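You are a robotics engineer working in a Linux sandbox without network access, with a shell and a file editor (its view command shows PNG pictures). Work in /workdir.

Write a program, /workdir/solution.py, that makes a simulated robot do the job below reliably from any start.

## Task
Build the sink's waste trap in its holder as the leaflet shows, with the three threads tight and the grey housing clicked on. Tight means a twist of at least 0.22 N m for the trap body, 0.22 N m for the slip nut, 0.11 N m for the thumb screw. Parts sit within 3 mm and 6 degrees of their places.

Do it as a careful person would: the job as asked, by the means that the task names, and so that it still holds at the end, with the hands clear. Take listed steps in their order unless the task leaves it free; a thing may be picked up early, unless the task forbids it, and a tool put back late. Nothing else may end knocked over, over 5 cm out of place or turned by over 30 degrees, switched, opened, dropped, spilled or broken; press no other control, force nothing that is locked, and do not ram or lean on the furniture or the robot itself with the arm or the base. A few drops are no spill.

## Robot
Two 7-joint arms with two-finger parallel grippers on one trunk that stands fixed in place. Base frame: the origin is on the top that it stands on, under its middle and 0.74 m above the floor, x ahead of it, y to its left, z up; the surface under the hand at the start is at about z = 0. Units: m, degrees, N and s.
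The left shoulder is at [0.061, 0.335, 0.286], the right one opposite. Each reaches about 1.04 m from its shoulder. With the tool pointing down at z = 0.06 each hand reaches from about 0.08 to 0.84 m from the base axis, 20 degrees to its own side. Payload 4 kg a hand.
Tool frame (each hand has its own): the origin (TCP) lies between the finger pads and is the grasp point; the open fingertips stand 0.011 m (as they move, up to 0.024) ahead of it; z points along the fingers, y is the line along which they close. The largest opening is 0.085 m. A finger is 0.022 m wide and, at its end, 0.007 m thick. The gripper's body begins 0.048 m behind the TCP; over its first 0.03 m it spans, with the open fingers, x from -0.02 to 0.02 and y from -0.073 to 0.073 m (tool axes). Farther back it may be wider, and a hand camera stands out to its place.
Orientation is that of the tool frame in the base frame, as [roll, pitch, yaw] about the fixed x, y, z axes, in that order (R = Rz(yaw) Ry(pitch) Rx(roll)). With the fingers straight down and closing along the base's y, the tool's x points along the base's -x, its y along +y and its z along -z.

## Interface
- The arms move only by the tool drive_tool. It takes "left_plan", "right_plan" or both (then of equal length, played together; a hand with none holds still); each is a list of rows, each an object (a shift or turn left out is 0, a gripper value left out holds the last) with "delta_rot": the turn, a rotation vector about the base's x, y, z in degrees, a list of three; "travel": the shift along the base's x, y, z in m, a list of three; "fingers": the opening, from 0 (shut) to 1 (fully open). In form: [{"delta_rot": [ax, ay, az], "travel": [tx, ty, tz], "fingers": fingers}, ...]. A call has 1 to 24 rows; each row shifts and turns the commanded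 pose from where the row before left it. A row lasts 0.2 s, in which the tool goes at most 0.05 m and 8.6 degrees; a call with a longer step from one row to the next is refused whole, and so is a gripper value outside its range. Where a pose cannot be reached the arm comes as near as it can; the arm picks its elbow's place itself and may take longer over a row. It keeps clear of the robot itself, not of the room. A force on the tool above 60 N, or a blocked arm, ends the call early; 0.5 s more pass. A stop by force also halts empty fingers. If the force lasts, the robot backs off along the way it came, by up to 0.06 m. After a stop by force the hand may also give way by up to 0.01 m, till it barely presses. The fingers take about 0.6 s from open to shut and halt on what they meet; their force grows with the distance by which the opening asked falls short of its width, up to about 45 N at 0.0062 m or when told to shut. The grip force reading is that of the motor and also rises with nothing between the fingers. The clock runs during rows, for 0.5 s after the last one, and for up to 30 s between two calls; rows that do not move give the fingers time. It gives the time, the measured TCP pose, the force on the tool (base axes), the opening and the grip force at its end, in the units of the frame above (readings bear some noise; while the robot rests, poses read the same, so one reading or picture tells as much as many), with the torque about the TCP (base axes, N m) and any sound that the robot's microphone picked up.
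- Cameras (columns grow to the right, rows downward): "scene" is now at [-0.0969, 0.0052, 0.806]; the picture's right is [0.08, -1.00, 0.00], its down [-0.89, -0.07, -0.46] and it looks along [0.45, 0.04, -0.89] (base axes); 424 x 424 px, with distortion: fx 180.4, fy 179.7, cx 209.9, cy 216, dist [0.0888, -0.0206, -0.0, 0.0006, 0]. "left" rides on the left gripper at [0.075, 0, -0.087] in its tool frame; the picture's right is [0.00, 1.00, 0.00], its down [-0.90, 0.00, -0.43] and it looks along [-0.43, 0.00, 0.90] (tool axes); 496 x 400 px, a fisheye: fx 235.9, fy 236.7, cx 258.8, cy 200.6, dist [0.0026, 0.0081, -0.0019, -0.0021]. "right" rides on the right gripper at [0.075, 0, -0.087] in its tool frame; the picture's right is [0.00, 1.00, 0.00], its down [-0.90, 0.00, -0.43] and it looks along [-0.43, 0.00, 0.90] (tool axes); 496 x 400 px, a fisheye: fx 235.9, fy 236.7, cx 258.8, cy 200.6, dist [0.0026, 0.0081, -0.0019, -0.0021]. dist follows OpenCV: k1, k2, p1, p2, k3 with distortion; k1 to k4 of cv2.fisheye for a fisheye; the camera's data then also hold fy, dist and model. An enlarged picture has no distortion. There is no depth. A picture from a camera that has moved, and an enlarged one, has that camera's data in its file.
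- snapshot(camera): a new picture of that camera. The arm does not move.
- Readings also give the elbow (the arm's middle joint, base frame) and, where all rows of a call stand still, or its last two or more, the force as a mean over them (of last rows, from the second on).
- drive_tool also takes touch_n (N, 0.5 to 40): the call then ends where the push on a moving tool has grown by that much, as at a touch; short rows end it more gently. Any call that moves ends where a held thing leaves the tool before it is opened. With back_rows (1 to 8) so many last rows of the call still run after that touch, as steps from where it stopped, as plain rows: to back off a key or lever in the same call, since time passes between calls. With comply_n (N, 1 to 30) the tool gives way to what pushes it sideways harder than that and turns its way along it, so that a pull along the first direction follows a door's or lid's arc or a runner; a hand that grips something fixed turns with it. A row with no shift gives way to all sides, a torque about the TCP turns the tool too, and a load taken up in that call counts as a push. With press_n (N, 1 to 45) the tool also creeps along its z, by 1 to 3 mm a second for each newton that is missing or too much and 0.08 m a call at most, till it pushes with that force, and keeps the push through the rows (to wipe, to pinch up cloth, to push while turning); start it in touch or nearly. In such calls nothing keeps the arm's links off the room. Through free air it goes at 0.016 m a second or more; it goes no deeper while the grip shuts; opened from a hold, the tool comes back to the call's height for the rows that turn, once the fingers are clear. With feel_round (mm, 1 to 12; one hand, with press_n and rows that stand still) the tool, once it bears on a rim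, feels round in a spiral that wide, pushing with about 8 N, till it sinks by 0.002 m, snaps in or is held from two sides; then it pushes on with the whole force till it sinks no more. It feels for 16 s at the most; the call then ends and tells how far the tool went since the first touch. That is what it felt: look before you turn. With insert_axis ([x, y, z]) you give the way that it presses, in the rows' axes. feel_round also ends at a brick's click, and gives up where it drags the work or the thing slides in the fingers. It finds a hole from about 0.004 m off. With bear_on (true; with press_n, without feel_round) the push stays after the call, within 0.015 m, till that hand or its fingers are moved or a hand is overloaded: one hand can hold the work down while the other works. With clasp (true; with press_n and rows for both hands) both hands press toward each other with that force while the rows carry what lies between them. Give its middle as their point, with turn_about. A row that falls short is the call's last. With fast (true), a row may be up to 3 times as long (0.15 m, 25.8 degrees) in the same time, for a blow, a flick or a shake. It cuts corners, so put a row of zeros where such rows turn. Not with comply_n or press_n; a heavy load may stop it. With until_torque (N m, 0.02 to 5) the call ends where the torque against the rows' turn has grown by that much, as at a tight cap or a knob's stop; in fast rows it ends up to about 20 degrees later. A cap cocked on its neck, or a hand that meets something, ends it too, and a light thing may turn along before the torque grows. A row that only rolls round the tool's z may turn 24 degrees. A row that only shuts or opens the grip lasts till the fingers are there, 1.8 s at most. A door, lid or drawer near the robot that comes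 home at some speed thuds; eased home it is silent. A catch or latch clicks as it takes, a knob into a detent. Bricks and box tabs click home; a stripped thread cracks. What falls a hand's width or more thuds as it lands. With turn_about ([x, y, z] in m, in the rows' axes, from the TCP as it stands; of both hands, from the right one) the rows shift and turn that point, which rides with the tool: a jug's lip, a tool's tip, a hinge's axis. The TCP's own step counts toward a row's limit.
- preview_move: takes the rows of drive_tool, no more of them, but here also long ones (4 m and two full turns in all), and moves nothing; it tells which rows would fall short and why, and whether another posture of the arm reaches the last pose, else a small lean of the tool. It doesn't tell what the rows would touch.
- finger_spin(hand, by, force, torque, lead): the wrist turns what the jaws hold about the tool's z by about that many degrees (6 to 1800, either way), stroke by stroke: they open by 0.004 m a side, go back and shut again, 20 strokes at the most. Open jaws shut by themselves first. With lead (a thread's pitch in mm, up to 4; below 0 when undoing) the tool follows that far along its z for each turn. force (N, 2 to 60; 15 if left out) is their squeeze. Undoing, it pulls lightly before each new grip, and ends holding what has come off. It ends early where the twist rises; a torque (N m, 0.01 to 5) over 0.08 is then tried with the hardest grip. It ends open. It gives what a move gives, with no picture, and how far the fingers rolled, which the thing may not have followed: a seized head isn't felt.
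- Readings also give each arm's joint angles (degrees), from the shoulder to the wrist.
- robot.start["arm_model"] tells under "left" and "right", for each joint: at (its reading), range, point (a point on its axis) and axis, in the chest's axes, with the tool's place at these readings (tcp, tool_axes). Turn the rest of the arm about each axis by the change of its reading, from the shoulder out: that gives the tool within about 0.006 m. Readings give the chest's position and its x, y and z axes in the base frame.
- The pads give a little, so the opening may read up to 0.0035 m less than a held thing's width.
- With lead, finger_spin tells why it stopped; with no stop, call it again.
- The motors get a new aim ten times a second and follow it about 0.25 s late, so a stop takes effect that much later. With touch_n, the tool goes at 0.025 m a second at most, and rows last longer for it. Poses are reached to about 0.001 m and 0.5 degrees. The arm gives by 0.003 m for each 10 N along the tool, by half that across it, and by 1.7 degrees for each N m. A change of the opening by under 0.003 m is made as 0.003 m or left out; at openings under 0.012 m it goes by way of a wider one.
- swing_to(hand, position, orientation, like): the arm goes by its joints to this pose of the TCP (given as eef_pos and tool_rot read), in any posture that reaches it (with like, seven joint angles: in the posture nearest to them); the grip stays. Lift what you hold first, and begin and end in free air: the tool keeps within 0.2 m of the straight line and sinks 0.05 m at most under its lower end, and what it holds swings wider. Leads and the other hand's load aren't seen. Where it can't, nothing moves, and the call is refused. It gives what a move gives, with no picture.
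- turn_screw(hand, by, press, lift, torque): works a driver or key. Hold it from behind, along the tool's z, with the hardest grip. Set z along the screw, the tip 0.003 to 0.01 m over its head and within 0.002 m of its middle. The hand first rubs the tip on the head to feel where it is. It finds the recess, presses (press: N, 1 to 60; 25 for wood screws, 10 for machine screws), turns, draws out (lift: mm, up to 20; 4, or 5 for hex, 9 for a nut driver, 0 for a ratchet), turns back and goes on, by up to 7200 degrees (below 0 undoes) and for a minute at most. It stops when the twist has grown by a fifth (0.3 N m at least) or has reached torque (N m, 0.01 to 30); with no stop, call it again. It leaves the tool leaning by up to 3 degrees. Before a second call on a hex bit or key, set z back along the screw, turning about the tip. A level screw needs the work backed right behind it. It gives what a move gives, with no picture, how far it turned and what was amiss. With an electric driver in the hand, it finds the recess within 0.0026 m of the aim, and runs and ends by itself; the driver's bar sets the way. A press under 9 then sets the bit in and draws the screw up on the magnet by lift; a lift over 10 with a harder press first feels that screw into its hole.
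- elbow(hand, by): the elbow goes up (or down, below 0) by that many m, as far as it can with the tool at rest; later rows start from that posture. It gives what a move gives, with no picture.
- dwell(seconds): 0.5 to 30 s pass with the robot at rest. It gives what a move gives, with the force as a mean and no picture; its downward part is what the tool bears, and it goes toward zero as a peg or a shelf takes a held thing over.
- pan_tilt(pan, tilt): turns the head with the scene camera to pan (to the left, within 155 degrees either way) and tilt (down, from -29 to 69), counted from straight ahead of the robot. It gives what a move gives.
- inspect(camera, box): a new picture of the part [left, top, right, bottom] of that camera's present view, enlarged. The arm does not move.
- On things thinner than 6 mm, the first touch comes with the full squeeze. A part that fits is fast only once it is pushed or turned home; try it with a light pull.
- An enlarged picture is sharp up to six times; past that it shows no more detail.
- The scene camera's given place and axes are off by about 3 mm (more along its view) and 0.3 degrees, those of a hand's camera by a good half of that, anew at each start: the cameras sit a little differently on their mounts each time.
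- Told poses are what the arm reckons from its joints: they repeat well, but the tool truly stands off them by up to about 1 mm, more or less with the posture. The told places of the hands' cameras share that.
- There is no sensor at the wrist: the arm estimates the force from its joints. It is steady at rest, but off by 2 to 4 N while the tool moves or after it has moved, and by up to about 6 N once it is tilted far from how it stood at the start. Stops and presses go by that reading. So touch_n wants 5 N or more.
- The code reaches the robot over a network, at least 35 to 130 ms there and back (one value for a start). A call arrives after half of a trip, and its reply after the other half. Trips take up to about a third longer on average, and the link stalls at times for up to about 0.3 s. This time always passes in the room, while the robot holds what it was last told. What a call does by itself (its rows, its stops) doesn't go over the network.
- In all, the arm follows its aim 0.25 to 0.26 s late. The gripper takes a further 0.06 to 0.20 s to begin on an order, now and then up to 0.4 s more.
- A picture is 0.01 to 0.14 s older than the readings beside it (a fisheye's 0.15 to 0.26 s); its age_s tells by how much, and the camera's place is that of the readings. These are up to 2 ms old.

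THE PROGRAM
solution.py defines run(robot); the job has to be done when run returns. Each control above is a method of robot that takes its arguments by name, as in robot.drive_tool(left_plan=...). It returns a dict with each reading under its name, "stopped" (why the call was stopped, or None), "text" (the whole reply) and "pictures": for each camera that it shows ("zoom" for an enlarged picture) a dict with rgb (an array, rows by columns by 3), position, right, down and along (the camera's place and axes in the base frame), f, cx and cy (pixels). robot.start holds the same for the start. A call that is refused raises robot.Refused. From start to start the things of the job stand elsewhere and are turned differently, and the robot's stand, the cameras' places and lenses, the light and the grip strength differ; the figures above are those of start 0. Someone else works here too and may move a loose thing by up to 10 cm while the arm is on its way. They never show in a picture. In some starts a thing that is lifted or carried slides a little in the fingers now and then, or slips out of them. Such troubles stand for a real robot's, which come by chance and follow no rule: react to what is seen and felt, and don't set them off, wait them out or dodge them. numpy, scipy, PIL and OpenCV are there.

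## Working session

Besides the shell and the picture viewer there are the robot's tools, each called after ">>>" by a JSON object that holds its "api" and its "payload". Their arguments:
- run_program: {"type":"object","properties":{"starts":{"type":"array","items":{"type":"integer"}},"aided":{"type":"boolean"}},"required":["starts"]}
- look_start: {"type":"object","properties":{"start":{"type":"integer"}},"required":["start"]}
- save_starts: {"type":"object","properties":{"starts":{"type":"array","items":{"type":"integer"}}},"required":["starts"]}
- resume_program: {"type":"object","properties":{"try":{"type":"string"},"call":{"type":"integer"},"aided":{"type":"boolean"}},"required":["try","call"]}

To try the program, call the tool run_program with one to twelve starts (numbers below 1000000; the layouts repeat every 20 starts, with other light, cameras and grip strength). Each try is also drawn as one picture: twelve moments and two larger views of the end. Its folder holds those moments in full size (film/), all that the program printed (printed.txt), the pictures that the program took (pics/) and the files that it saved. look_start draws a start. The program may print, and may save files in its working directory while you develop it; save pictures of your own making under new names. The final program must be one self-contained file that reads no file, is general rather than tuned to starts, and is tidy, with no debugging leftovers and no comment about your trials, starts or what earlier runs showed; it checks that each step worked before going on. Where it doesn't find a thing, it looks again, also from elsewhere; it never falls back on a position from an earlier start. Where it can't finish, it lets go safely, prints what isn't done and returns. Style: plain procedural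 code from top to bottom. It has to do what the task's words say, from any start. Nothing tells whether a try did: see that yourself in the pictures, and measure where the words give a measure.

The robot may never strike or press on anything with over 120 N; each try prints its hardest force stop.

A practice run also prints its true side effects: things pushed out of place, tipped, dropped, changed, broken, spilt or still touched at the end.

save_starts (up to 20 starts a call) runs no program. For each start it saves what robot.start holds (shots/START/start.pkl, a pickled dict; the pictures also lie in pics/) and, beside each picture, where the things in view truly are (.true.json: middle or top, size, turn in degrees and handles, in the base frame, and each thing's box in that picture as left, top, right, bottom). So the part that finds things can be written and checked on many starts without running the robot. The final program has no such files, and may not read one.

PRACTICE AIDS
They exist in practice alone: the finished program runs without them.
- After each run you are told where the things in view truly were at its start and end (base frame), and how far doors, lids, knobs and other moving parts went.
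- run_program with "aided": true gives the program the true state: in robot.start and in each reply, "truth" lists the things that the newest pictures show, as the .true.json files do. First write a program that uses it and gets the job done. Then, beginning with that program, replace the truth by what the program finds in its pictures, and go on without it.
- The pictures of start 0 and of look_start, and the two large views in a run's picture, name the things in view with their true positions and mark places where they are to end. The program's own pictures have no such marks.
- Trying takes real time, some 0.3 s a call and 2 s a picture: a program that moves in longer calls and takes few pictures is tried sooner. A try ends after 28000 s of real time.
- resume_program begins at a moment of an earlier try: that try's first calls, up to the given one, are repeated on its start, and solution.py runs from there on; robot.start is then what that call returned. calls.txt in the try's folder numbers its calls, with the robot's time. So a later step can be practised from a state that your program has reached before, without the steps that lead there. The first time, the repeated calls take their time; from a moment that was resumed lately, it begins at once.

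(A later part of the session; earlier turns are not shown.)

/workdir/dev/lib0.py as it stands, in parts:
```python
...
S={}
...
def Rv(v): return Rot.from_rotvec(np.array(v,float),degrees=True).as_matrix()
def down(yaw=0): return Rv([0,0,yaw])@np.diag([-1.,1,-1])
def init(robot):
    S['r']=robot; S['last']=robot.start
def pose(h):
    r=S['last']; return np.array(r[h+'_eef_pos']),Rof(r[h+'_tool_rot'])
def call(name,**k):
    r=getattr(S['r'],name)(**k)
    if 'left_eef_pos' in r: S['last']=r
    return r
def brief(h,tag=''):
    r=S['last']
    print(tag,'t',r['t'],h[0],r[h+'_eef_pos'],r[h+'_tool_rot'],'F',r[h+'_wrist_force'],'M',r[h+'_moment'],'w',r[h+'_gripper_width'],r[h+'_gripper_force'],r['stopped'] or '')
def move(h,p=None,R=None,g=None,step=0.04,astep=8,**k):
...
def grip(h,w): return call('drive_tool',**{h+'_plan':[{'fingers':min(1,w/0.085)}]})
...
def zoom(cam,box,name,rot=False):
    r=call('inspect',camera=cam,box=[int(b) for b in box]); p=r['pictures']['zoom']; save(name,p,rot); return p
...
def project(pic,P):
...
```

View /workdir/pics/leaf.png

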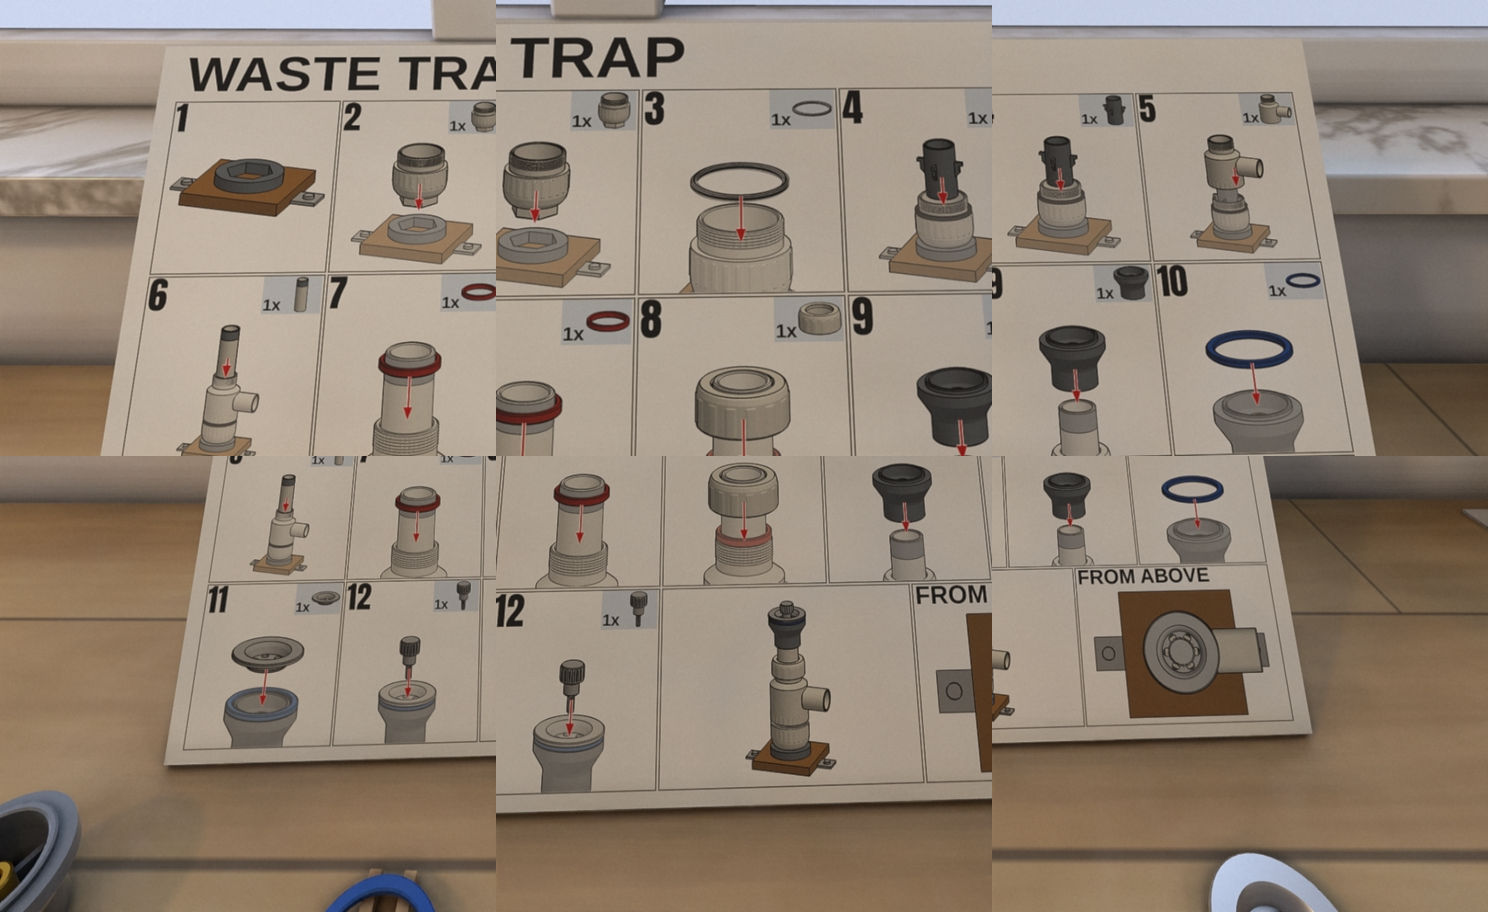

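```bash
cd /workdir; cat > dev/e2.py <<'E'
def lookpose(target,dist,elev,az):
    # camera looks at target from dist, elev deg below horizontal, heading az
    al=Rv([0,0,az])@np.array([np.cos(np.radians(elev)),0,-np.sin(np.radians(elev))])
    R=Rv([0,0,az])@Rv([0,-(64.5-elev)-12,0])@down()
    cam=np.array(target)-dist*al
    return cam-R@np.array([0.075,0,-0.087]),R
def shot(h,name,target,size):
    r=call('snapshot',camera=h); p=r['pictures'][h]
    u,v=project(p,target)[0]; d=np.linalg.norm(np.array(target)-p['position']); s=max(41,size/d*236/2)
    return zoom(h,[u-s,v-s,u+s,v+s],name,True)
def run(robot):
    init(robot)
    T={t['name']:t for t in robot.start['truth']['things']} if isinstance(robot.start['truth'],dict) else {t['name']:t for t in robot.start['truth']}
    print(robot.start['truth'][0] if not isinstance(robot.start['truth'],dict) else robot.start['truth'].keys())
    move('right',[0.4,-0.45,0.3])
    h='left'
    for n in ['waste housing','inlet pipe','waste gasket','pipe washer','cup seal','slip nut','thumb screw','holder']:
        c=T[n]['centre'] if n in T else [0.33,-0.07,0.02]
        for k,(el,az,d) in enumerate([(89,0,0.26),(35,-60,0.30)]):
            p,R=lookpose(c,d,el,az); move(h,p,R); brief(h,n); shot(h,n.replace(' ','_')+str(k),c,0.1 if n!='holder' else 0.16)
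    move('left',[0.4,0.4,0.3],down())
    h='right'
    for n in ['trap body','waste strainer','dip tube','trap cup']:
        c=T[n]['centre']
        for k,(el,az,d) in enumerate([(89,0,0.26),(35,60,0.30),(40,110,0.3)]):
            p,R=lookpose(c,d,el,az); move(h,p,R); brief(h,n); shot(h,n.replace(' ','_')+str(k),c,0.1 if n!='trap body' else 0.13)
E
cat dev/lib0.py dev/e2.py > solution.py
cat > dev/mont.py <<'E'
import sys,cv2,numpy as np
# mont.py out cols size files...
out,cols,sz=sys.argv[1],int(sys.argv[2]),int(sys.argv[3]); ims=[]
for f in sys.argv[4:]:
    im=cv2.imread(f); h,w=im.shape[:2]; s=sz/max(h,w); im=cv2.resize(im,(int(w*s),int(h*s)),interpolation=cv2.INTER_AREA if s<1 else cv2.INTER_CUBIC)
    cv2.putText(im,'/'.join(f.split('/')[-2:])[-28:-4],(2,12),0,0.42,(0,255,255),1); ims.append(im)
H=max(i.shape[0] for i in ims);W=max(i.shape[1] for i in ims)
rows=-(-len(ims)//cols); M=np.zeros((rows*H,cols*W,3),np.uint8)
for k,i in enumerate(ims): M[k//cols*H:k//cols*H+i.shape[0],k%cols*W:k%cols*W+i.shape[1]]=i
cv2.imwrite(out,M)
E
```

```text
(no output)
```

>>> {"api": "run_program", "payload": {"starts": [0], "aided": true}}

```text
start 0: the program ran to its end; ended at 76 s after 86 calls; force stops 0; side effects: none; picture: runs/004_start0/film.png
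truly, at the start (base frame, m): trap cup middle [0.138, -0.062, 0.031], turned -163.0 degrees; cup seal middle [0.265, 0.089, 0.011], turned -92.0 degrees; dip tube middle [0.24, -0.087, 0.03], turned 105.0 degrees; inlet pipe middle [0.341, 0.14, 0.048], turned -9.0 degrees; pipe washer middle [0.35, 0.086, 0.012], turned -92.0 degrees; waste gasket middle [0.435, 0.083, 0.011], turned -92.0 degrees; waste strainer middle [0.439, -0.132, 0.006], turned 93.0 degrees; trap body middle [0.347, -0.256, 0.025], turned -86.0 degrees; slip nut middle [0.173, 0.11, 0.012], turned 148.0 degrees; waste housing middle [0.451, 0.243, 0.023], turned -177.0 degrees; thumb screw middle [0.226, 0.011, 0.01], turned -39.0 degrees; trap leaflet middle [0.614, 0.012, 0.133], turned -88.0 degrees; seal rest middle [0.35, 0.086, 0.005], turned -92.0 degrees; soap grate middle [0.378, -0.355, 0.007], turned -86.0 degrees; short flask middle [0.438, -0.435, 0.04], turned -90.0 degrees; screw block middle [0.288, 0.265, 0.011], turned -90.0 degrees
truly, at the end (base frame, m): trap cup middle [0.138, -0.062, 0.031], turned -163.0 degrees; cup seal middle [0.265, 0.089, 0.011], turned -92.0 degrees; dip tube middle [0.24, -0.087, 0.03], turned 105.0 degrees; inlet pipe middle [0.341, 0.14, 0.048], turned -9.0 degrees; pipe washer middle [0.35, 0.086, 0.012], turned -92.0 degrees; waste gasket middle [0.435, 0.083, 0.011], turned -92.0 degrees; waste strainer middle [0.439, -0.132, 0.006], turned 93.0 degrees; trap body middle [0.347, -0.256, 0.025], turned -86.0 degrees; slip nut middle [0.173, 0.11, 0.012], turned 148.0 degrees; waste housing middle [0.451, 0.243, 0.023], turned -177.0 degrees; thumb screw middle [0.226, 0.011, 0.01], turned -39.0 degrees; black pump head middle [0.265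, -0.36, 0.009], turned -90.0 degrees; screw block middle [0.288, 0.265, 0.011], turned -90.0 degrees; seal rest middle [0.35, 0.086, 0.005], turned -92.0 degrees; black collar middle [0.258, -0.435, 0.013], turned -90.0 degrees; soap grate middle [0.378, -0.355, 0.007], turned -86.0 degrees
.06, -0.07, 0.19] w 0.0851 0.1 
cup seal t 25.7 l [0.3149, 0.089, 0.1698] [179.9, -12.3, 180.0] F [0.3, -0.1, -0.3] M [0.08, 0.21, -0.07] w 0.0851 0.0 
cup seal t 27.7 l [0.2495, 0.1547, 0.169] [-172.7, 18.3, 147.9] F [-1.0, -0.4, -1.7] M [-0.01, -0.09, -0.01] w 0.0851 0.2 
slip nut t 29.6 l [0.2227, 0.1089, 0.1706] [179.9, -12.5, -179.8] F [1.5, 0.0, -0.3] M [0.11, 0.36, -0.18] w 0.0851 0.0 
slip nut t 31.5 l [0.1748, 0.1571, 0.1702] [-172.7, 9.5, 156.4] F [-1.5, -0.6, -0.3] M [0.11, -0.09, -0.04] w 0.0851 0.0 
thumb screw t 33.2 l [0.2758, 0.0103, 0.1689] [179.9, -12.6, -180.0] F [-2.5, -0.7, 0.1] M [0.13, -0.22, -0.1] w 0.0851 0.1 
thumb screw t 35.4 l [0.2027, 0.0832, 0.1677] [-172.5, 21.9, 144.7] F [-0.4, -1.2, -1.0] M [0.11, 0.13, -0.04] w 0.0851 0.0 
holder t 37.5 l [0.3796, -0.0706, 0.1784] [179.8, -13.0, -180.0] F [-1.8, -0.4, 0.8] M [-0.04, -0.34, -0.1] w 0.0851 0.0 
holder t 40.6 l [0.2764, 0.0312, 0.1791] [-176.6, 36.0, 127.2] F [-0.2, 0.7, -3.7] M [-0.49, 0.03, -0.12] w 0.0851 0.0 
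trap body t 46.5 r [0.3975, -0.258, 0.1856] [180.0, -12.7, 179.9] F [-0.5, -1.4, -0.8] M [0.21, 0.05, -0.05] w 0.0851 0.0 
trap body t 50.2 r [0.2808, -0.3687, 0.1807] [179.9, 41.3, -120.1] F [0.2, -1.6, 0.9] M [0.24, -0.01, 0.37] w 0.0851 0.1 
trap body t 51.4 r [0.3077, -0.3685, 0.1842] [-179.8, 40.6, -106.8] F [-0.5, -2.8, 0.0] M [0.29, -0.11, 0.15] w 0.0851 0.1 
waste strainer t 54.5 r [0.4891, -0.1317, 0.1644] [-179.4, -13.1, 179.7] F [-0.3, -0.4, 0.4] M [-0.16, -0.15, 0.06] w 0.0851 0.1 
waste strainer t 57.2 r [0.3725, -0.2463, 0.1636] [-179.5, 42.1, -119.1] F [0.4, -0.9, -1.2] M [0.3, -0.1, 0.2] w 0.0851 0.1 
waste strainer t 59.3 r [0.4113, -0.2454, 0.1665] [-179.4, 39.8, -101.6] F [-1.3, -0.1, 0.9] M [-0.02, -0.19, -0.1] w 0.0851 0.1 
dip tube t 62.4 r [0.2894, -0.0868, 0.1895] [-179.7, -12.6, 179.7] F [-0.4, -0.8, -0.8] M [0.17, -0.1, 0.07] w 0.0851 0.1 
dip tube t 64.4 r [0.2249, -0.1515, 0.188] [172.5, 18.8, -147.8] F [-1.5, 0.1, -0.8] M [0.02, -0.28, 0.04] w 0.0851 0.1 
dip tube t 68.7 r [0.2793, -0.1969, 0.1974] [179.8, 36.5, -70.0] F [-0.5, -2.3, -0.1] M [0.31, -0.07, -0.19] w 0.0851 0.1 
trap cup t 72.5 r [0.1883, -0.0623, 0.1908] [-179.6, -13.0, 179.8] F [-0.5, -2.7, -0.9] M [0.5, -0.14, -0.03] w 0.0851 0.0 
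trap cup t 74.4 r [0.1261, -0.1235, 0.1896] [172.6, 16.3, -149.5] F [0.3, 0.6, 1.1] M [-0.11, 0.11, 0.07] w 0.0851 0.0 
trap cup t 75.3 r [0.1262, -0.1231, 0.1907] [172.5, 16.0, -148.7] F [-0.4, -0.3, -0.1] M [0.04, -0.13, -0.03] w 0.0851 0.0
```

```bash
cd /workdir/runs/004_start0; python3 ../../dev/mont.py ../../pics/m1.png 4 400 waste_housing?.png inlet_pipe?.png waste_gasket?.png pipe_washer?.png cup_seal?.png slip_nut?.png thumb_screw?.png holder?.png; python3 ../../dev/mont.py ../../pics/m2.png 3 440 trap_body?.png waste_strainer?.png dip_tube?.png trap_cup?.png; head -3 printed.txt | cut -c1-300
```

```text
{'name': 'trap cup', 'centre': [0.138, -0.062, 0.031], 'size': [0.056, 0.056, 0.062], 'yaw': -163.0, 'tilt': 0, 'foot_top_z': [0.0, 0.062]}
waste housing t 4.2 l [0.5004, 0.243, 0.1818] [-179.9, -12.3, 179.8] F [-0.9, -0.1, 1.1] M [0.03, -0.06, -0.07] w 0.0851 0.0 
waste housing t 7.7 l [0.3865, 0.3575, 0.1804] [179.7, 41.5, 120.1] F [-2.3, 0.3, -0.4] M [-0.31, -0.05, 0.22] w 0.0851 0.1 
```

View /workdir/pics/m1.png

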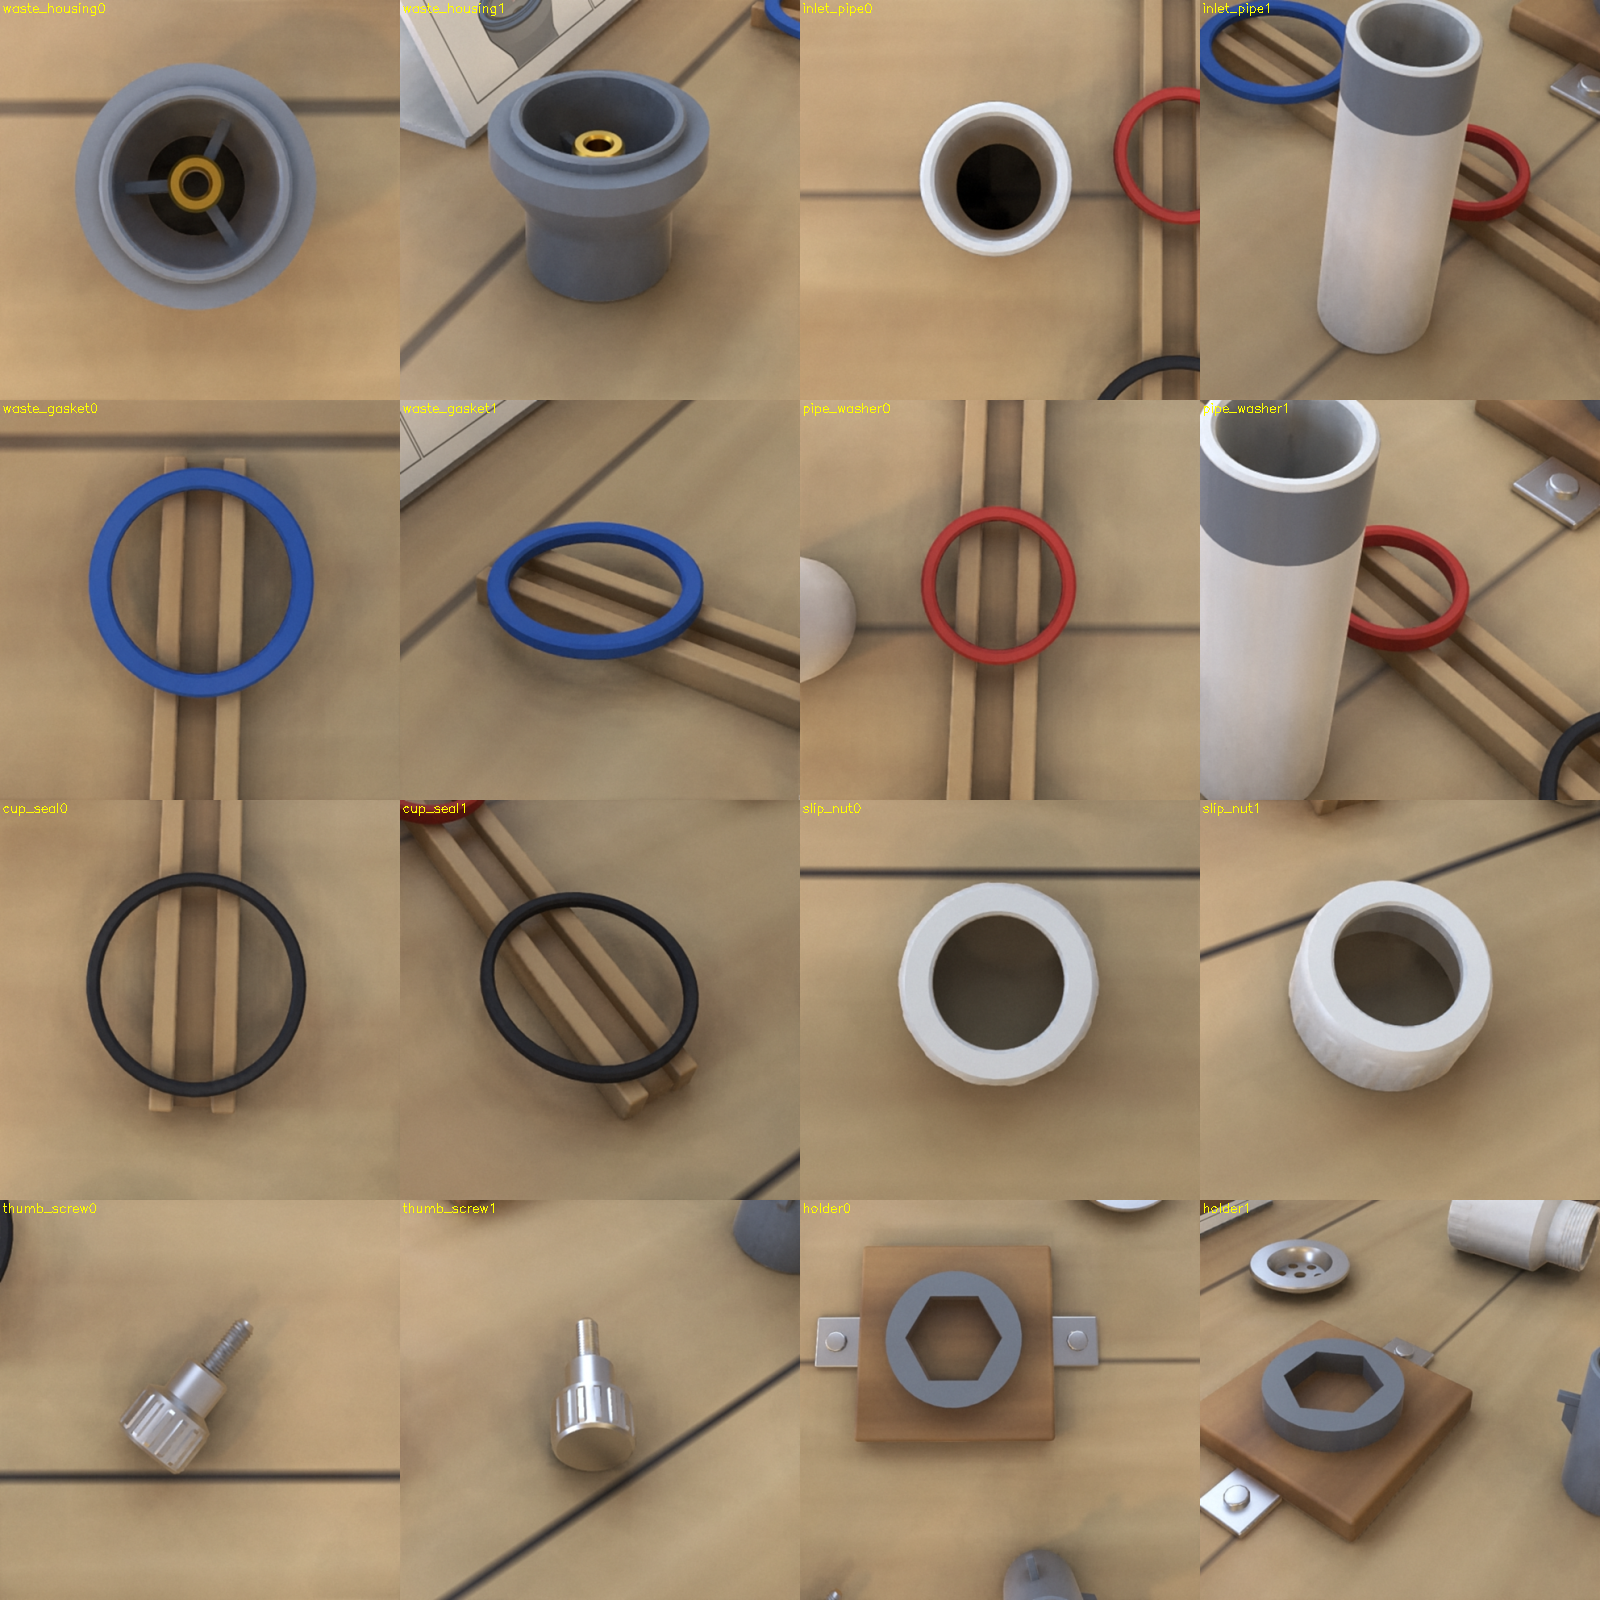

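View /workdir/pics/m2.png

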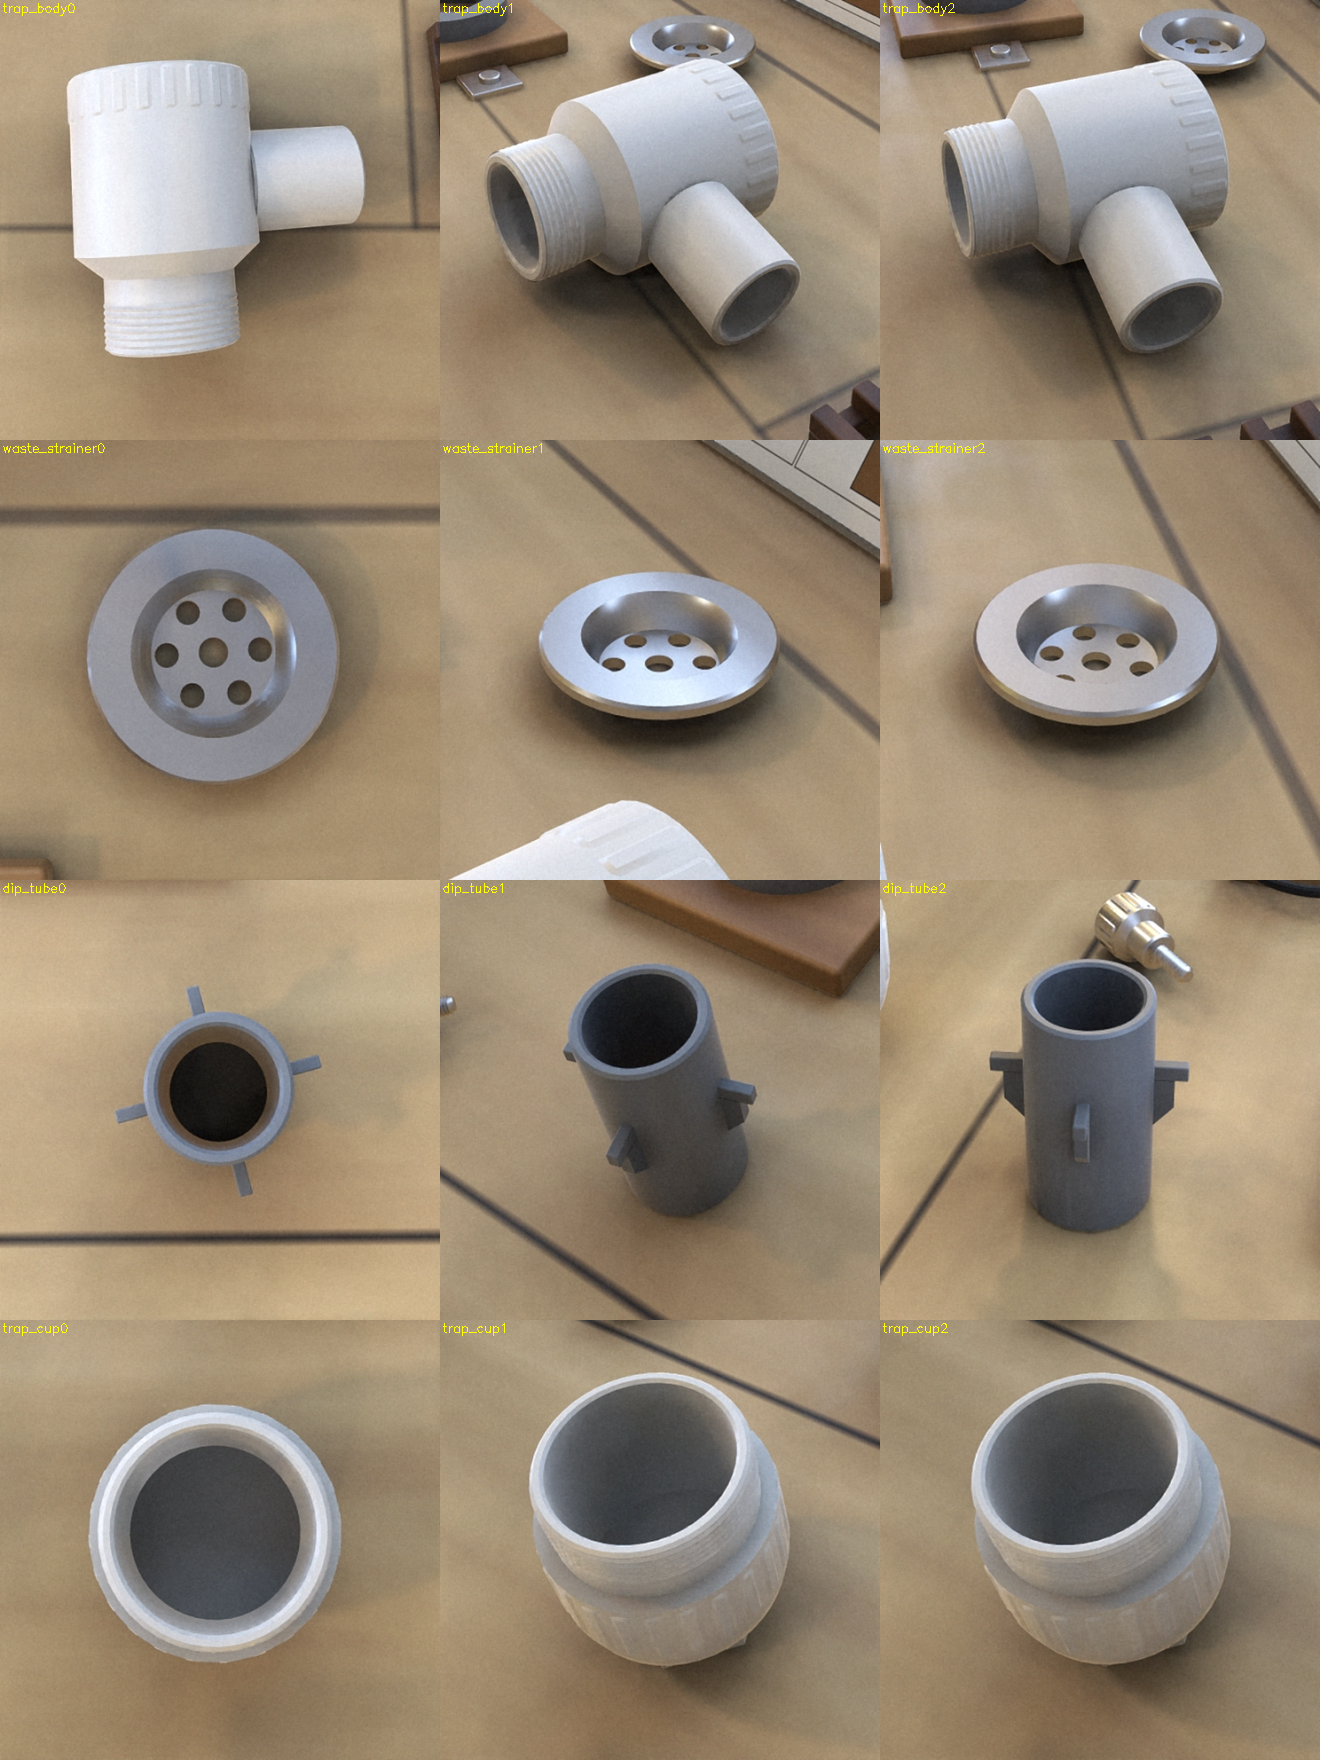

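```bash
cd /workdir; python3 dev/mont.py pics/m1.png 5 330 $(for i in $(seq 0 19); do echo shots/$i/pics/000_left.png; done); python3 dev/mont.py pics/m2.png 3 424 runs/003_start0/sc.png runs/003_start0/sc2.png shots/5/pics/000_scene.png shots/12/pics/000_scene.png shots/18/pics/000_scene.png shots/8/pics/000_scene.png
```

```text
(no output)
```

View /workdir/pics/m1.png

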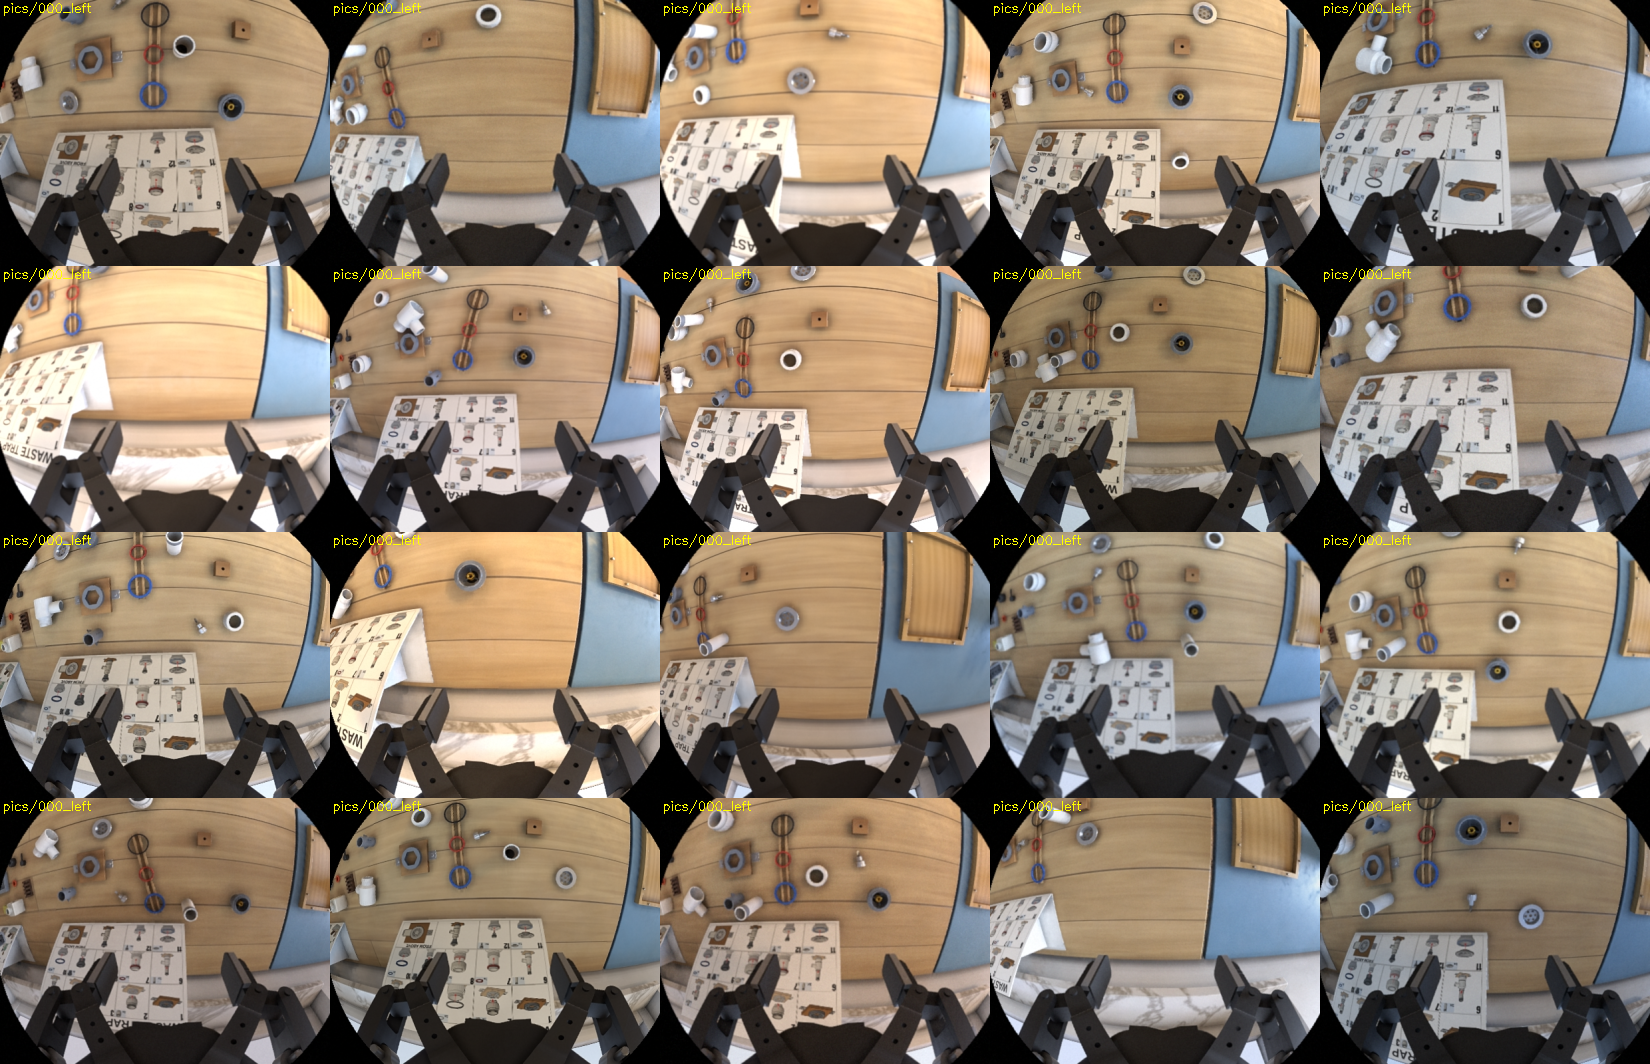

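View /workdir/pics/m2.png

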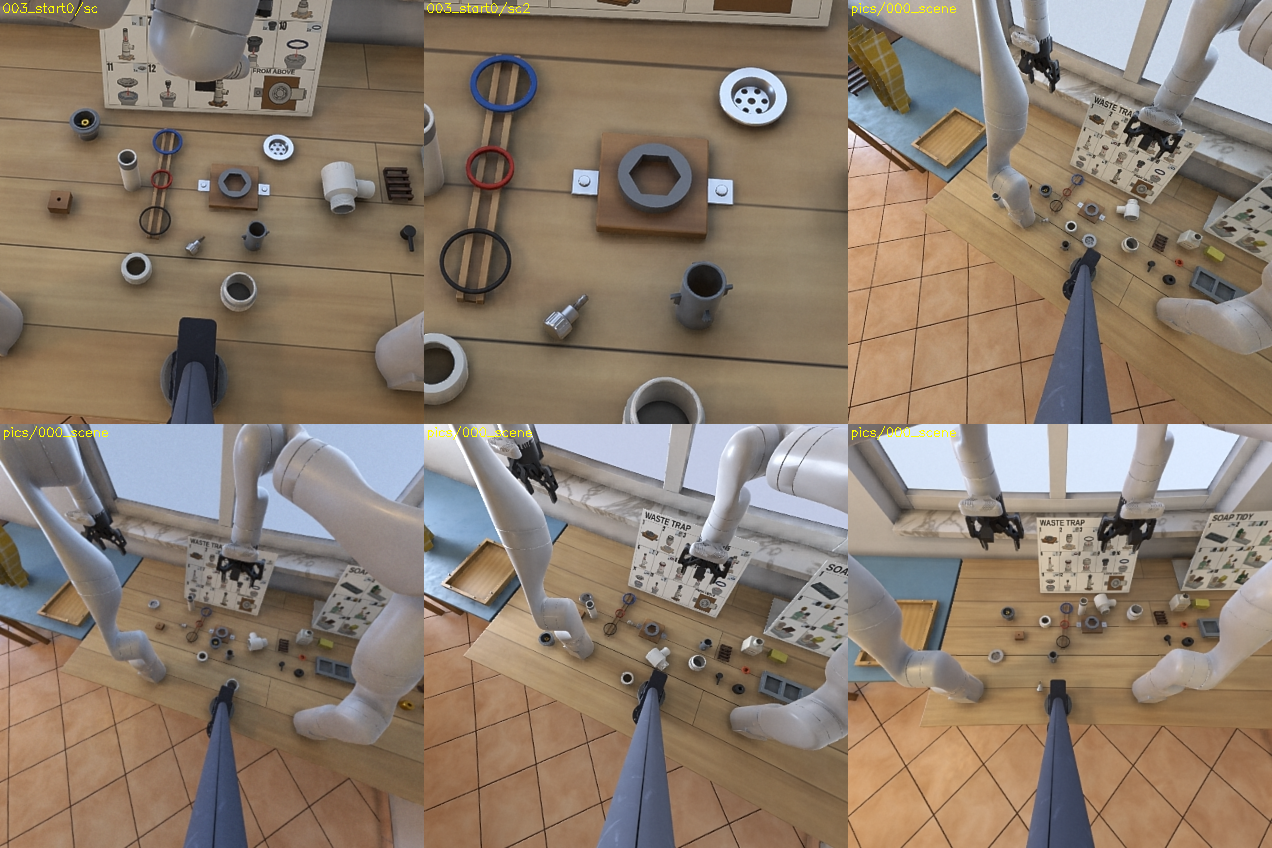

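```bash
cd /workdir; cat >> dev/lib0.py <<'E'
def tip(w): return 0.011+(np.sqrt(0.05715**2-(w/2-0.005)**2)-0.043)*13/14
def truth(r=None):
    r=r or S['last']; return {t['name']:t for t in r['truth']}
def shotat(h,name,target,size,rot=True,ref=None):
    p,R=pose(h); st=S['r'].start['pictures'][h] if ref is None else ref
    al=np.array([-0.431,0,0.902]); dn=np.array([-0.902,0,-0.431])
    pic=dict(position=p+R@[0.075,0,-0.087],right=R@[0,1,0],down=R@dn,along=R@al,f=235.9,fy=236.7,cx=258.8,cy=200.6,dist=[0.0026,0.0081,-0.0019,-0.0021],model='fisheye')
    u,v=project(pic,target)[0]; d=np.linalg.norm(np.array(target)-pic['position']); s=max(41,size/d*236/2)
    z=zoom(h,[max(0,u-s),max(0,v-s),min(495,u+s),min(399,v+s)],name,rot)
    z['state']={k:v for k,v in S['last'].items() if k not in('pictures','text')}; pickle.dump(z,open(name+'.pkl','wb'))
    return z
E
cat > dev/e3.py <<'E'
def run(robot):
    init(robot); T=truth()
    RL=Rv([0,0,-90])@Rv([0,-64.5,0])@down()
    cam=np.array([0.33,0.13,0.25]); pl=cam-RL@[0.075,0,-0.087]
    show=np.array([0.33,-0.12,0.25])
    away=pl+[0.1,0.3,0.05]
    move('left',[0.45,0.4,0.33],down(-45)); move('left',away,RL); brief('left')
    move('right',[0.4,-0.15,0.25],down(0))
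    # name, grip diameter, tip height, yaw
    for n,d,zt,yaw in [('trap cup',.056,.030,60),('dip tube',.031,.045,0),('inlet pipe',.031,.08,0),('slip nut',.049,.010,60),('waste housing',.057,.032,0),('waste strainer',.058,.005,0),('cup seal',.056,.006,0),('pipe washer',.039,.006,90),('waste gasket',.057,.006,0)]:
        c=np.array(T[n]['centre']); z=zt+tip(d)
        move('right',[c[0],c[1],0.2],down(yaw),g=min(1,(d+0.014)/.085)); move('right',[c[0],c[1],z+0.02],down(yaw)); move('right',[c[0],c[1],z],down(yaw),step=0.01); brief('right',n)
        if 'seal' in n or 'washer' in n or 'gasket' in n:
            for w in [d+0.004,d,d-0.0035,d-0.007]:
                grip('right',w); brief('right','  ask %.4f'%w)
                shotat('right',n.replace(' ','_')+'_h%d'%round(w*1e4),c,0.08)
        else:
            grip('right',d-0.008); brief('right','  grip'); shotat('right',n.replace(' ','_')+'_h',c,0.1)
        p0,R0=pose('right')
        move('right',[c[0],c[1],0.2],down(yaw))
        s=show+[0,0,z-c[2]]
        move('right',s,down(90)); move('left',pl,RL); brief('right','  show')
        shotat('left',n.replace(' ','_')+'_s',show,0.09 if n!='inlet pipe' else 0.12)
        if n=='trap cup':
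            shotat('left','grip_a',s+[0,0,0.08],0.3)
            move('right',s,down(0)); shotat('left','grip_b',s+[0,0,0.08],0.3)
        move('right',s+[0,-0.02,0.03],Rv([50,0,0])@down(90)); pp,RR=pose('right')
        shotat('left',n.replace(' ','_')+'_b',pp+RR@[0,0,z-c[2]],0.09 if n!='inlet pipe' else 0.12)
        move('left',away,RL)
        move('right',[c[0],c[1],0.2],down(yaw)); move('right',p0+[0,0,0.02],R0); move('right',p0+[0,0,0.0005],R0,step=0.01); grip('right',d+0.014); move('right',[c[0],c[1],0.2],down(yaw))
E
cat dev/lib0.py dev/e3.py > solution.py
```

```text
(no output)
```

>>> {"api": "run_program", "payload": {"starts": [0], "aided": true}}

```text
start 0: the program ran to its end; ended at 246 s after 177 calls; force stops 2, the hardest at 66 N; side effects: none; picture: runs/005_start0/film.png
truly, at the start (base frame, m): trap cup middle [0.138, -0.062, 0.031], turned -163.0 degrees; cup seal middle [0.265, 0.089, 0.011], turned -92.0 degrees; dip tube middle [0.24, -0.087, 0.03], turned 105.0 degrees; inlet pipe middle [0.341, 0.14, 0.048], turned -9.0 degrees; pipe washer middle [0.35, 0.086, 0.012], turned -92.0 degrees; waste gasket middle [0.435, 0.083, 0.011], turned -92.0 degrees; waste strainer middle [0.439, -0.132, 0.006], turned 93.0 degrees; trap body middle [0.347, -0.256, 0.025], turned -86.0 degrees; slip nut middle [0.173, 0.11, 0.012], turned 148.0 degrees; waste housing middle [0.451, 0.243, 0.023], turned -177.0 degrees; thumb screw middle [0.226, 0.011, 0.01], turned -39.0 degrees; trap leaflet middle [0.614, 0.012, 0.133], turned -88.0 degrees; seal rest middle [0.35, 0.086, 0.005], turned -92.0 degrees; soap grate middle [0.378, -0.355, 0.007], turned -86.0 degrees; short flask middle [0.438, -0.435, 0.04],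 turned -90.0 degrees; screw block middle [0.288, 0.265, 0.011], turned -90.0 degrees
truly, at the end (base frame, m): trap cup middle [0.137, -0.061, 0.031], turned -163.0 degrees; cup seal middle [0.266, 0.089, 0.011], turned -91.0 degrees; dip tube middle [0.241, -0.087, 0.03], turned 105.0 degrees; inlet pipe middle [0.341, 0.139, 0.048], turned -9.0 degrees; pipe washer middle [0.351, 0.087, 0.012], turned -89.0 degrees; waste gasket middle [0.436, 0.081, 0.011], turned -91.0 degrees; waste strainer middle [0.438, -0.133, 0.006], turned 91.0 degrees; trap body middle [0.347, -0.256, 0.025], turned -86.0 degrees; slip nut middle [0.173, 0.111, 0.012], turned 148.0 degrees; waste housing middle [0.451, 0.243, 0.023], turned -177.0 degrees; thumb screw middle [0.226, 0.011, 0.01], turned -39.0 degrees; seal rest middle [0.35, 0.087, 0.005], turned -92.0 degrees; trap leaflet middle [0.614, 0.012, 0.133], turned -88.0 degrees; screw block middle [0.288, 0.265, 0.011], turned -90.0 degrees
 [-2.0, 0.0, 0.2] M [-0.12, -0.48, 0.21] w 0.071 0.2 
  grip t 137.3 r [0.4393, -0.1322, 0.0238] [179.9, -0.1, -179.9] F [-2.0, 0.1, 0.4] M [-0.13, -0.47, 0.22] w 0.0585 44.2 
  show t 143.4 r [0.3302, -0.1205, 0.2675] [-179.9, 0.2, -90.4] F [-0.2, -2.2, 0.8] M [0.42, -0.11, 0.04] w 0.0585 43.7 
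cup seal t 160.3 r [0.2652, 0.0891, 0.0265] [179.9, -0.1, 180.0] F [-0.9, -1.1, 1.2] M [0.07, -0.14, 0.19] w 0.0696 0.1 
  ask 0.0600 t 161.2 r [0.2653, 0.089, 0.0265] [179.9, -0.1, 180.0] F [-0.9, -1.2, 1.2] M [0.08, -0.14, 0.2] w 0.0607 0.1 
  ask 0.0560 t 162.3 r [0.2653, 0.089, 0.0265] [179.9, -0.1, 180.0] F [-1.0, -1.1, 1.1] M [0.08, -0.15, 0.19] w 0.057 0.0 
  ask 0.0525 t 163.7 r [0.2653, 0.089, 0.0265] [179.9, -0.1, 180.0] F [-1.0, -1.2, 1.4] M [0.07, -0.14, 0.19] w 0.0529 0.1 
  ask 0.0490 t 164.8 r [0.2652, 0.089, 0.0265] [179.9, -0.1, 180.0] F [-0.9, -1.1, 1.2] M [0.06, -0.13, 0.19] w 0.0474 0.7 
  show t 171.7 r [0.3306, -0.1204, 0.2649] [179.9, 0.0, -90.2] F [-2.0, -0.8, -0.6] M [0.03, -0.18, 0.07] w 0.0485 0.1 
pipe washer t 193.1 r [0.3504, 0.086, 0.0293] [179.9, 0.3, -90.0] F [-0.6, -2.1, 4.7] M [0.18, -0.19, 0.12] w 0.0533 0.0 
  ask 0.0430 t 194.1 r [0.3507, 0.0867, 0.0311] [-180.0, 0.3, -90.0] F [0.4, -2.6, 5.8] M [0.14, -0.12, 0.18] w 0.0437 0.9 
  ask 0.0390 t 195.8 r [0.3503, 0.0867, 0.032] [179.9, 0.3, -90.0] F [0.2, -3.4, 8.0] M [0.1, 0.13, -0.05] w 0.0363 3.0 
  ask 0.0355 t 197.1 r [0.3506, 0.0866, 0.032] [-180.0, 0.4, -90.4] F [0.8, -2.6, 7.5] M [0.18, 0.01, -0.04] w 0.0355 0.9 
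  ask 0.0320 t 198.2 r [0.3508, 0.0866, 0.0327] [-180.0, 0.5, -90.4] F [0.0, -2.5, 8.7] M [0.18, -0.03, 0.03] w 0.03 1.2 
  show t 203.5 r [0.33, -0.1197, 0.2661] [180.0, 0.0, -89.9] F [-1.2, 0.2, -0.3] M [0.04, -0.18, -0.03] w 0.0314 0.1 
waste gasket t 220.2 r [0.4348, 0.0832, 0.0249] [-179.7, 0.0, 179.6] F [-1.9, -1.2, 1.3] M [0.2, -0.45, 0.18] w 0.0718 0.2 
  ask 0.0610 t 221.2 r [0.435, 0.0834, 0.026] [-179.7, 0.1, 179.6] F [-1.7, -0.8, 1.2] M [0.17, -0.4, 0.1] w 0.0614 0.1 
  ask 0.0570 t 222.2 r [0.4349, 0.0834, 0.0259] [-179.7, 0.1, 179.6] F [-1.8, -0.9, 1.1] M [0.17, -0.4, 0.1] w 0.0577 0.0 
  ask 0.0535 t 223.3 r [0.4349, 0.0834, 0.0259] [-179.7, 0.1, 179.6] F [-1.8, -0.8, 1.3] M [0.16, -0.42, 0.11] w 0.0536 0.1 
  ask 0.0500 t 224.9 r [0.4348, 0.0833, 0.0256] [-179.7, 0.0, 179.6] F [-1.1, -0.5, 1.6] M [0.01, -0.31, 0.13] w 0.0507 0.6 
  show t 231.8 r [0.3302, -0.1203, 0.2643] [179.7, -0.2, -90.1] F [-0.6, -2.0, 0.0] M [0.33, -0.07, 0.06] w 0.0503 0.1
```

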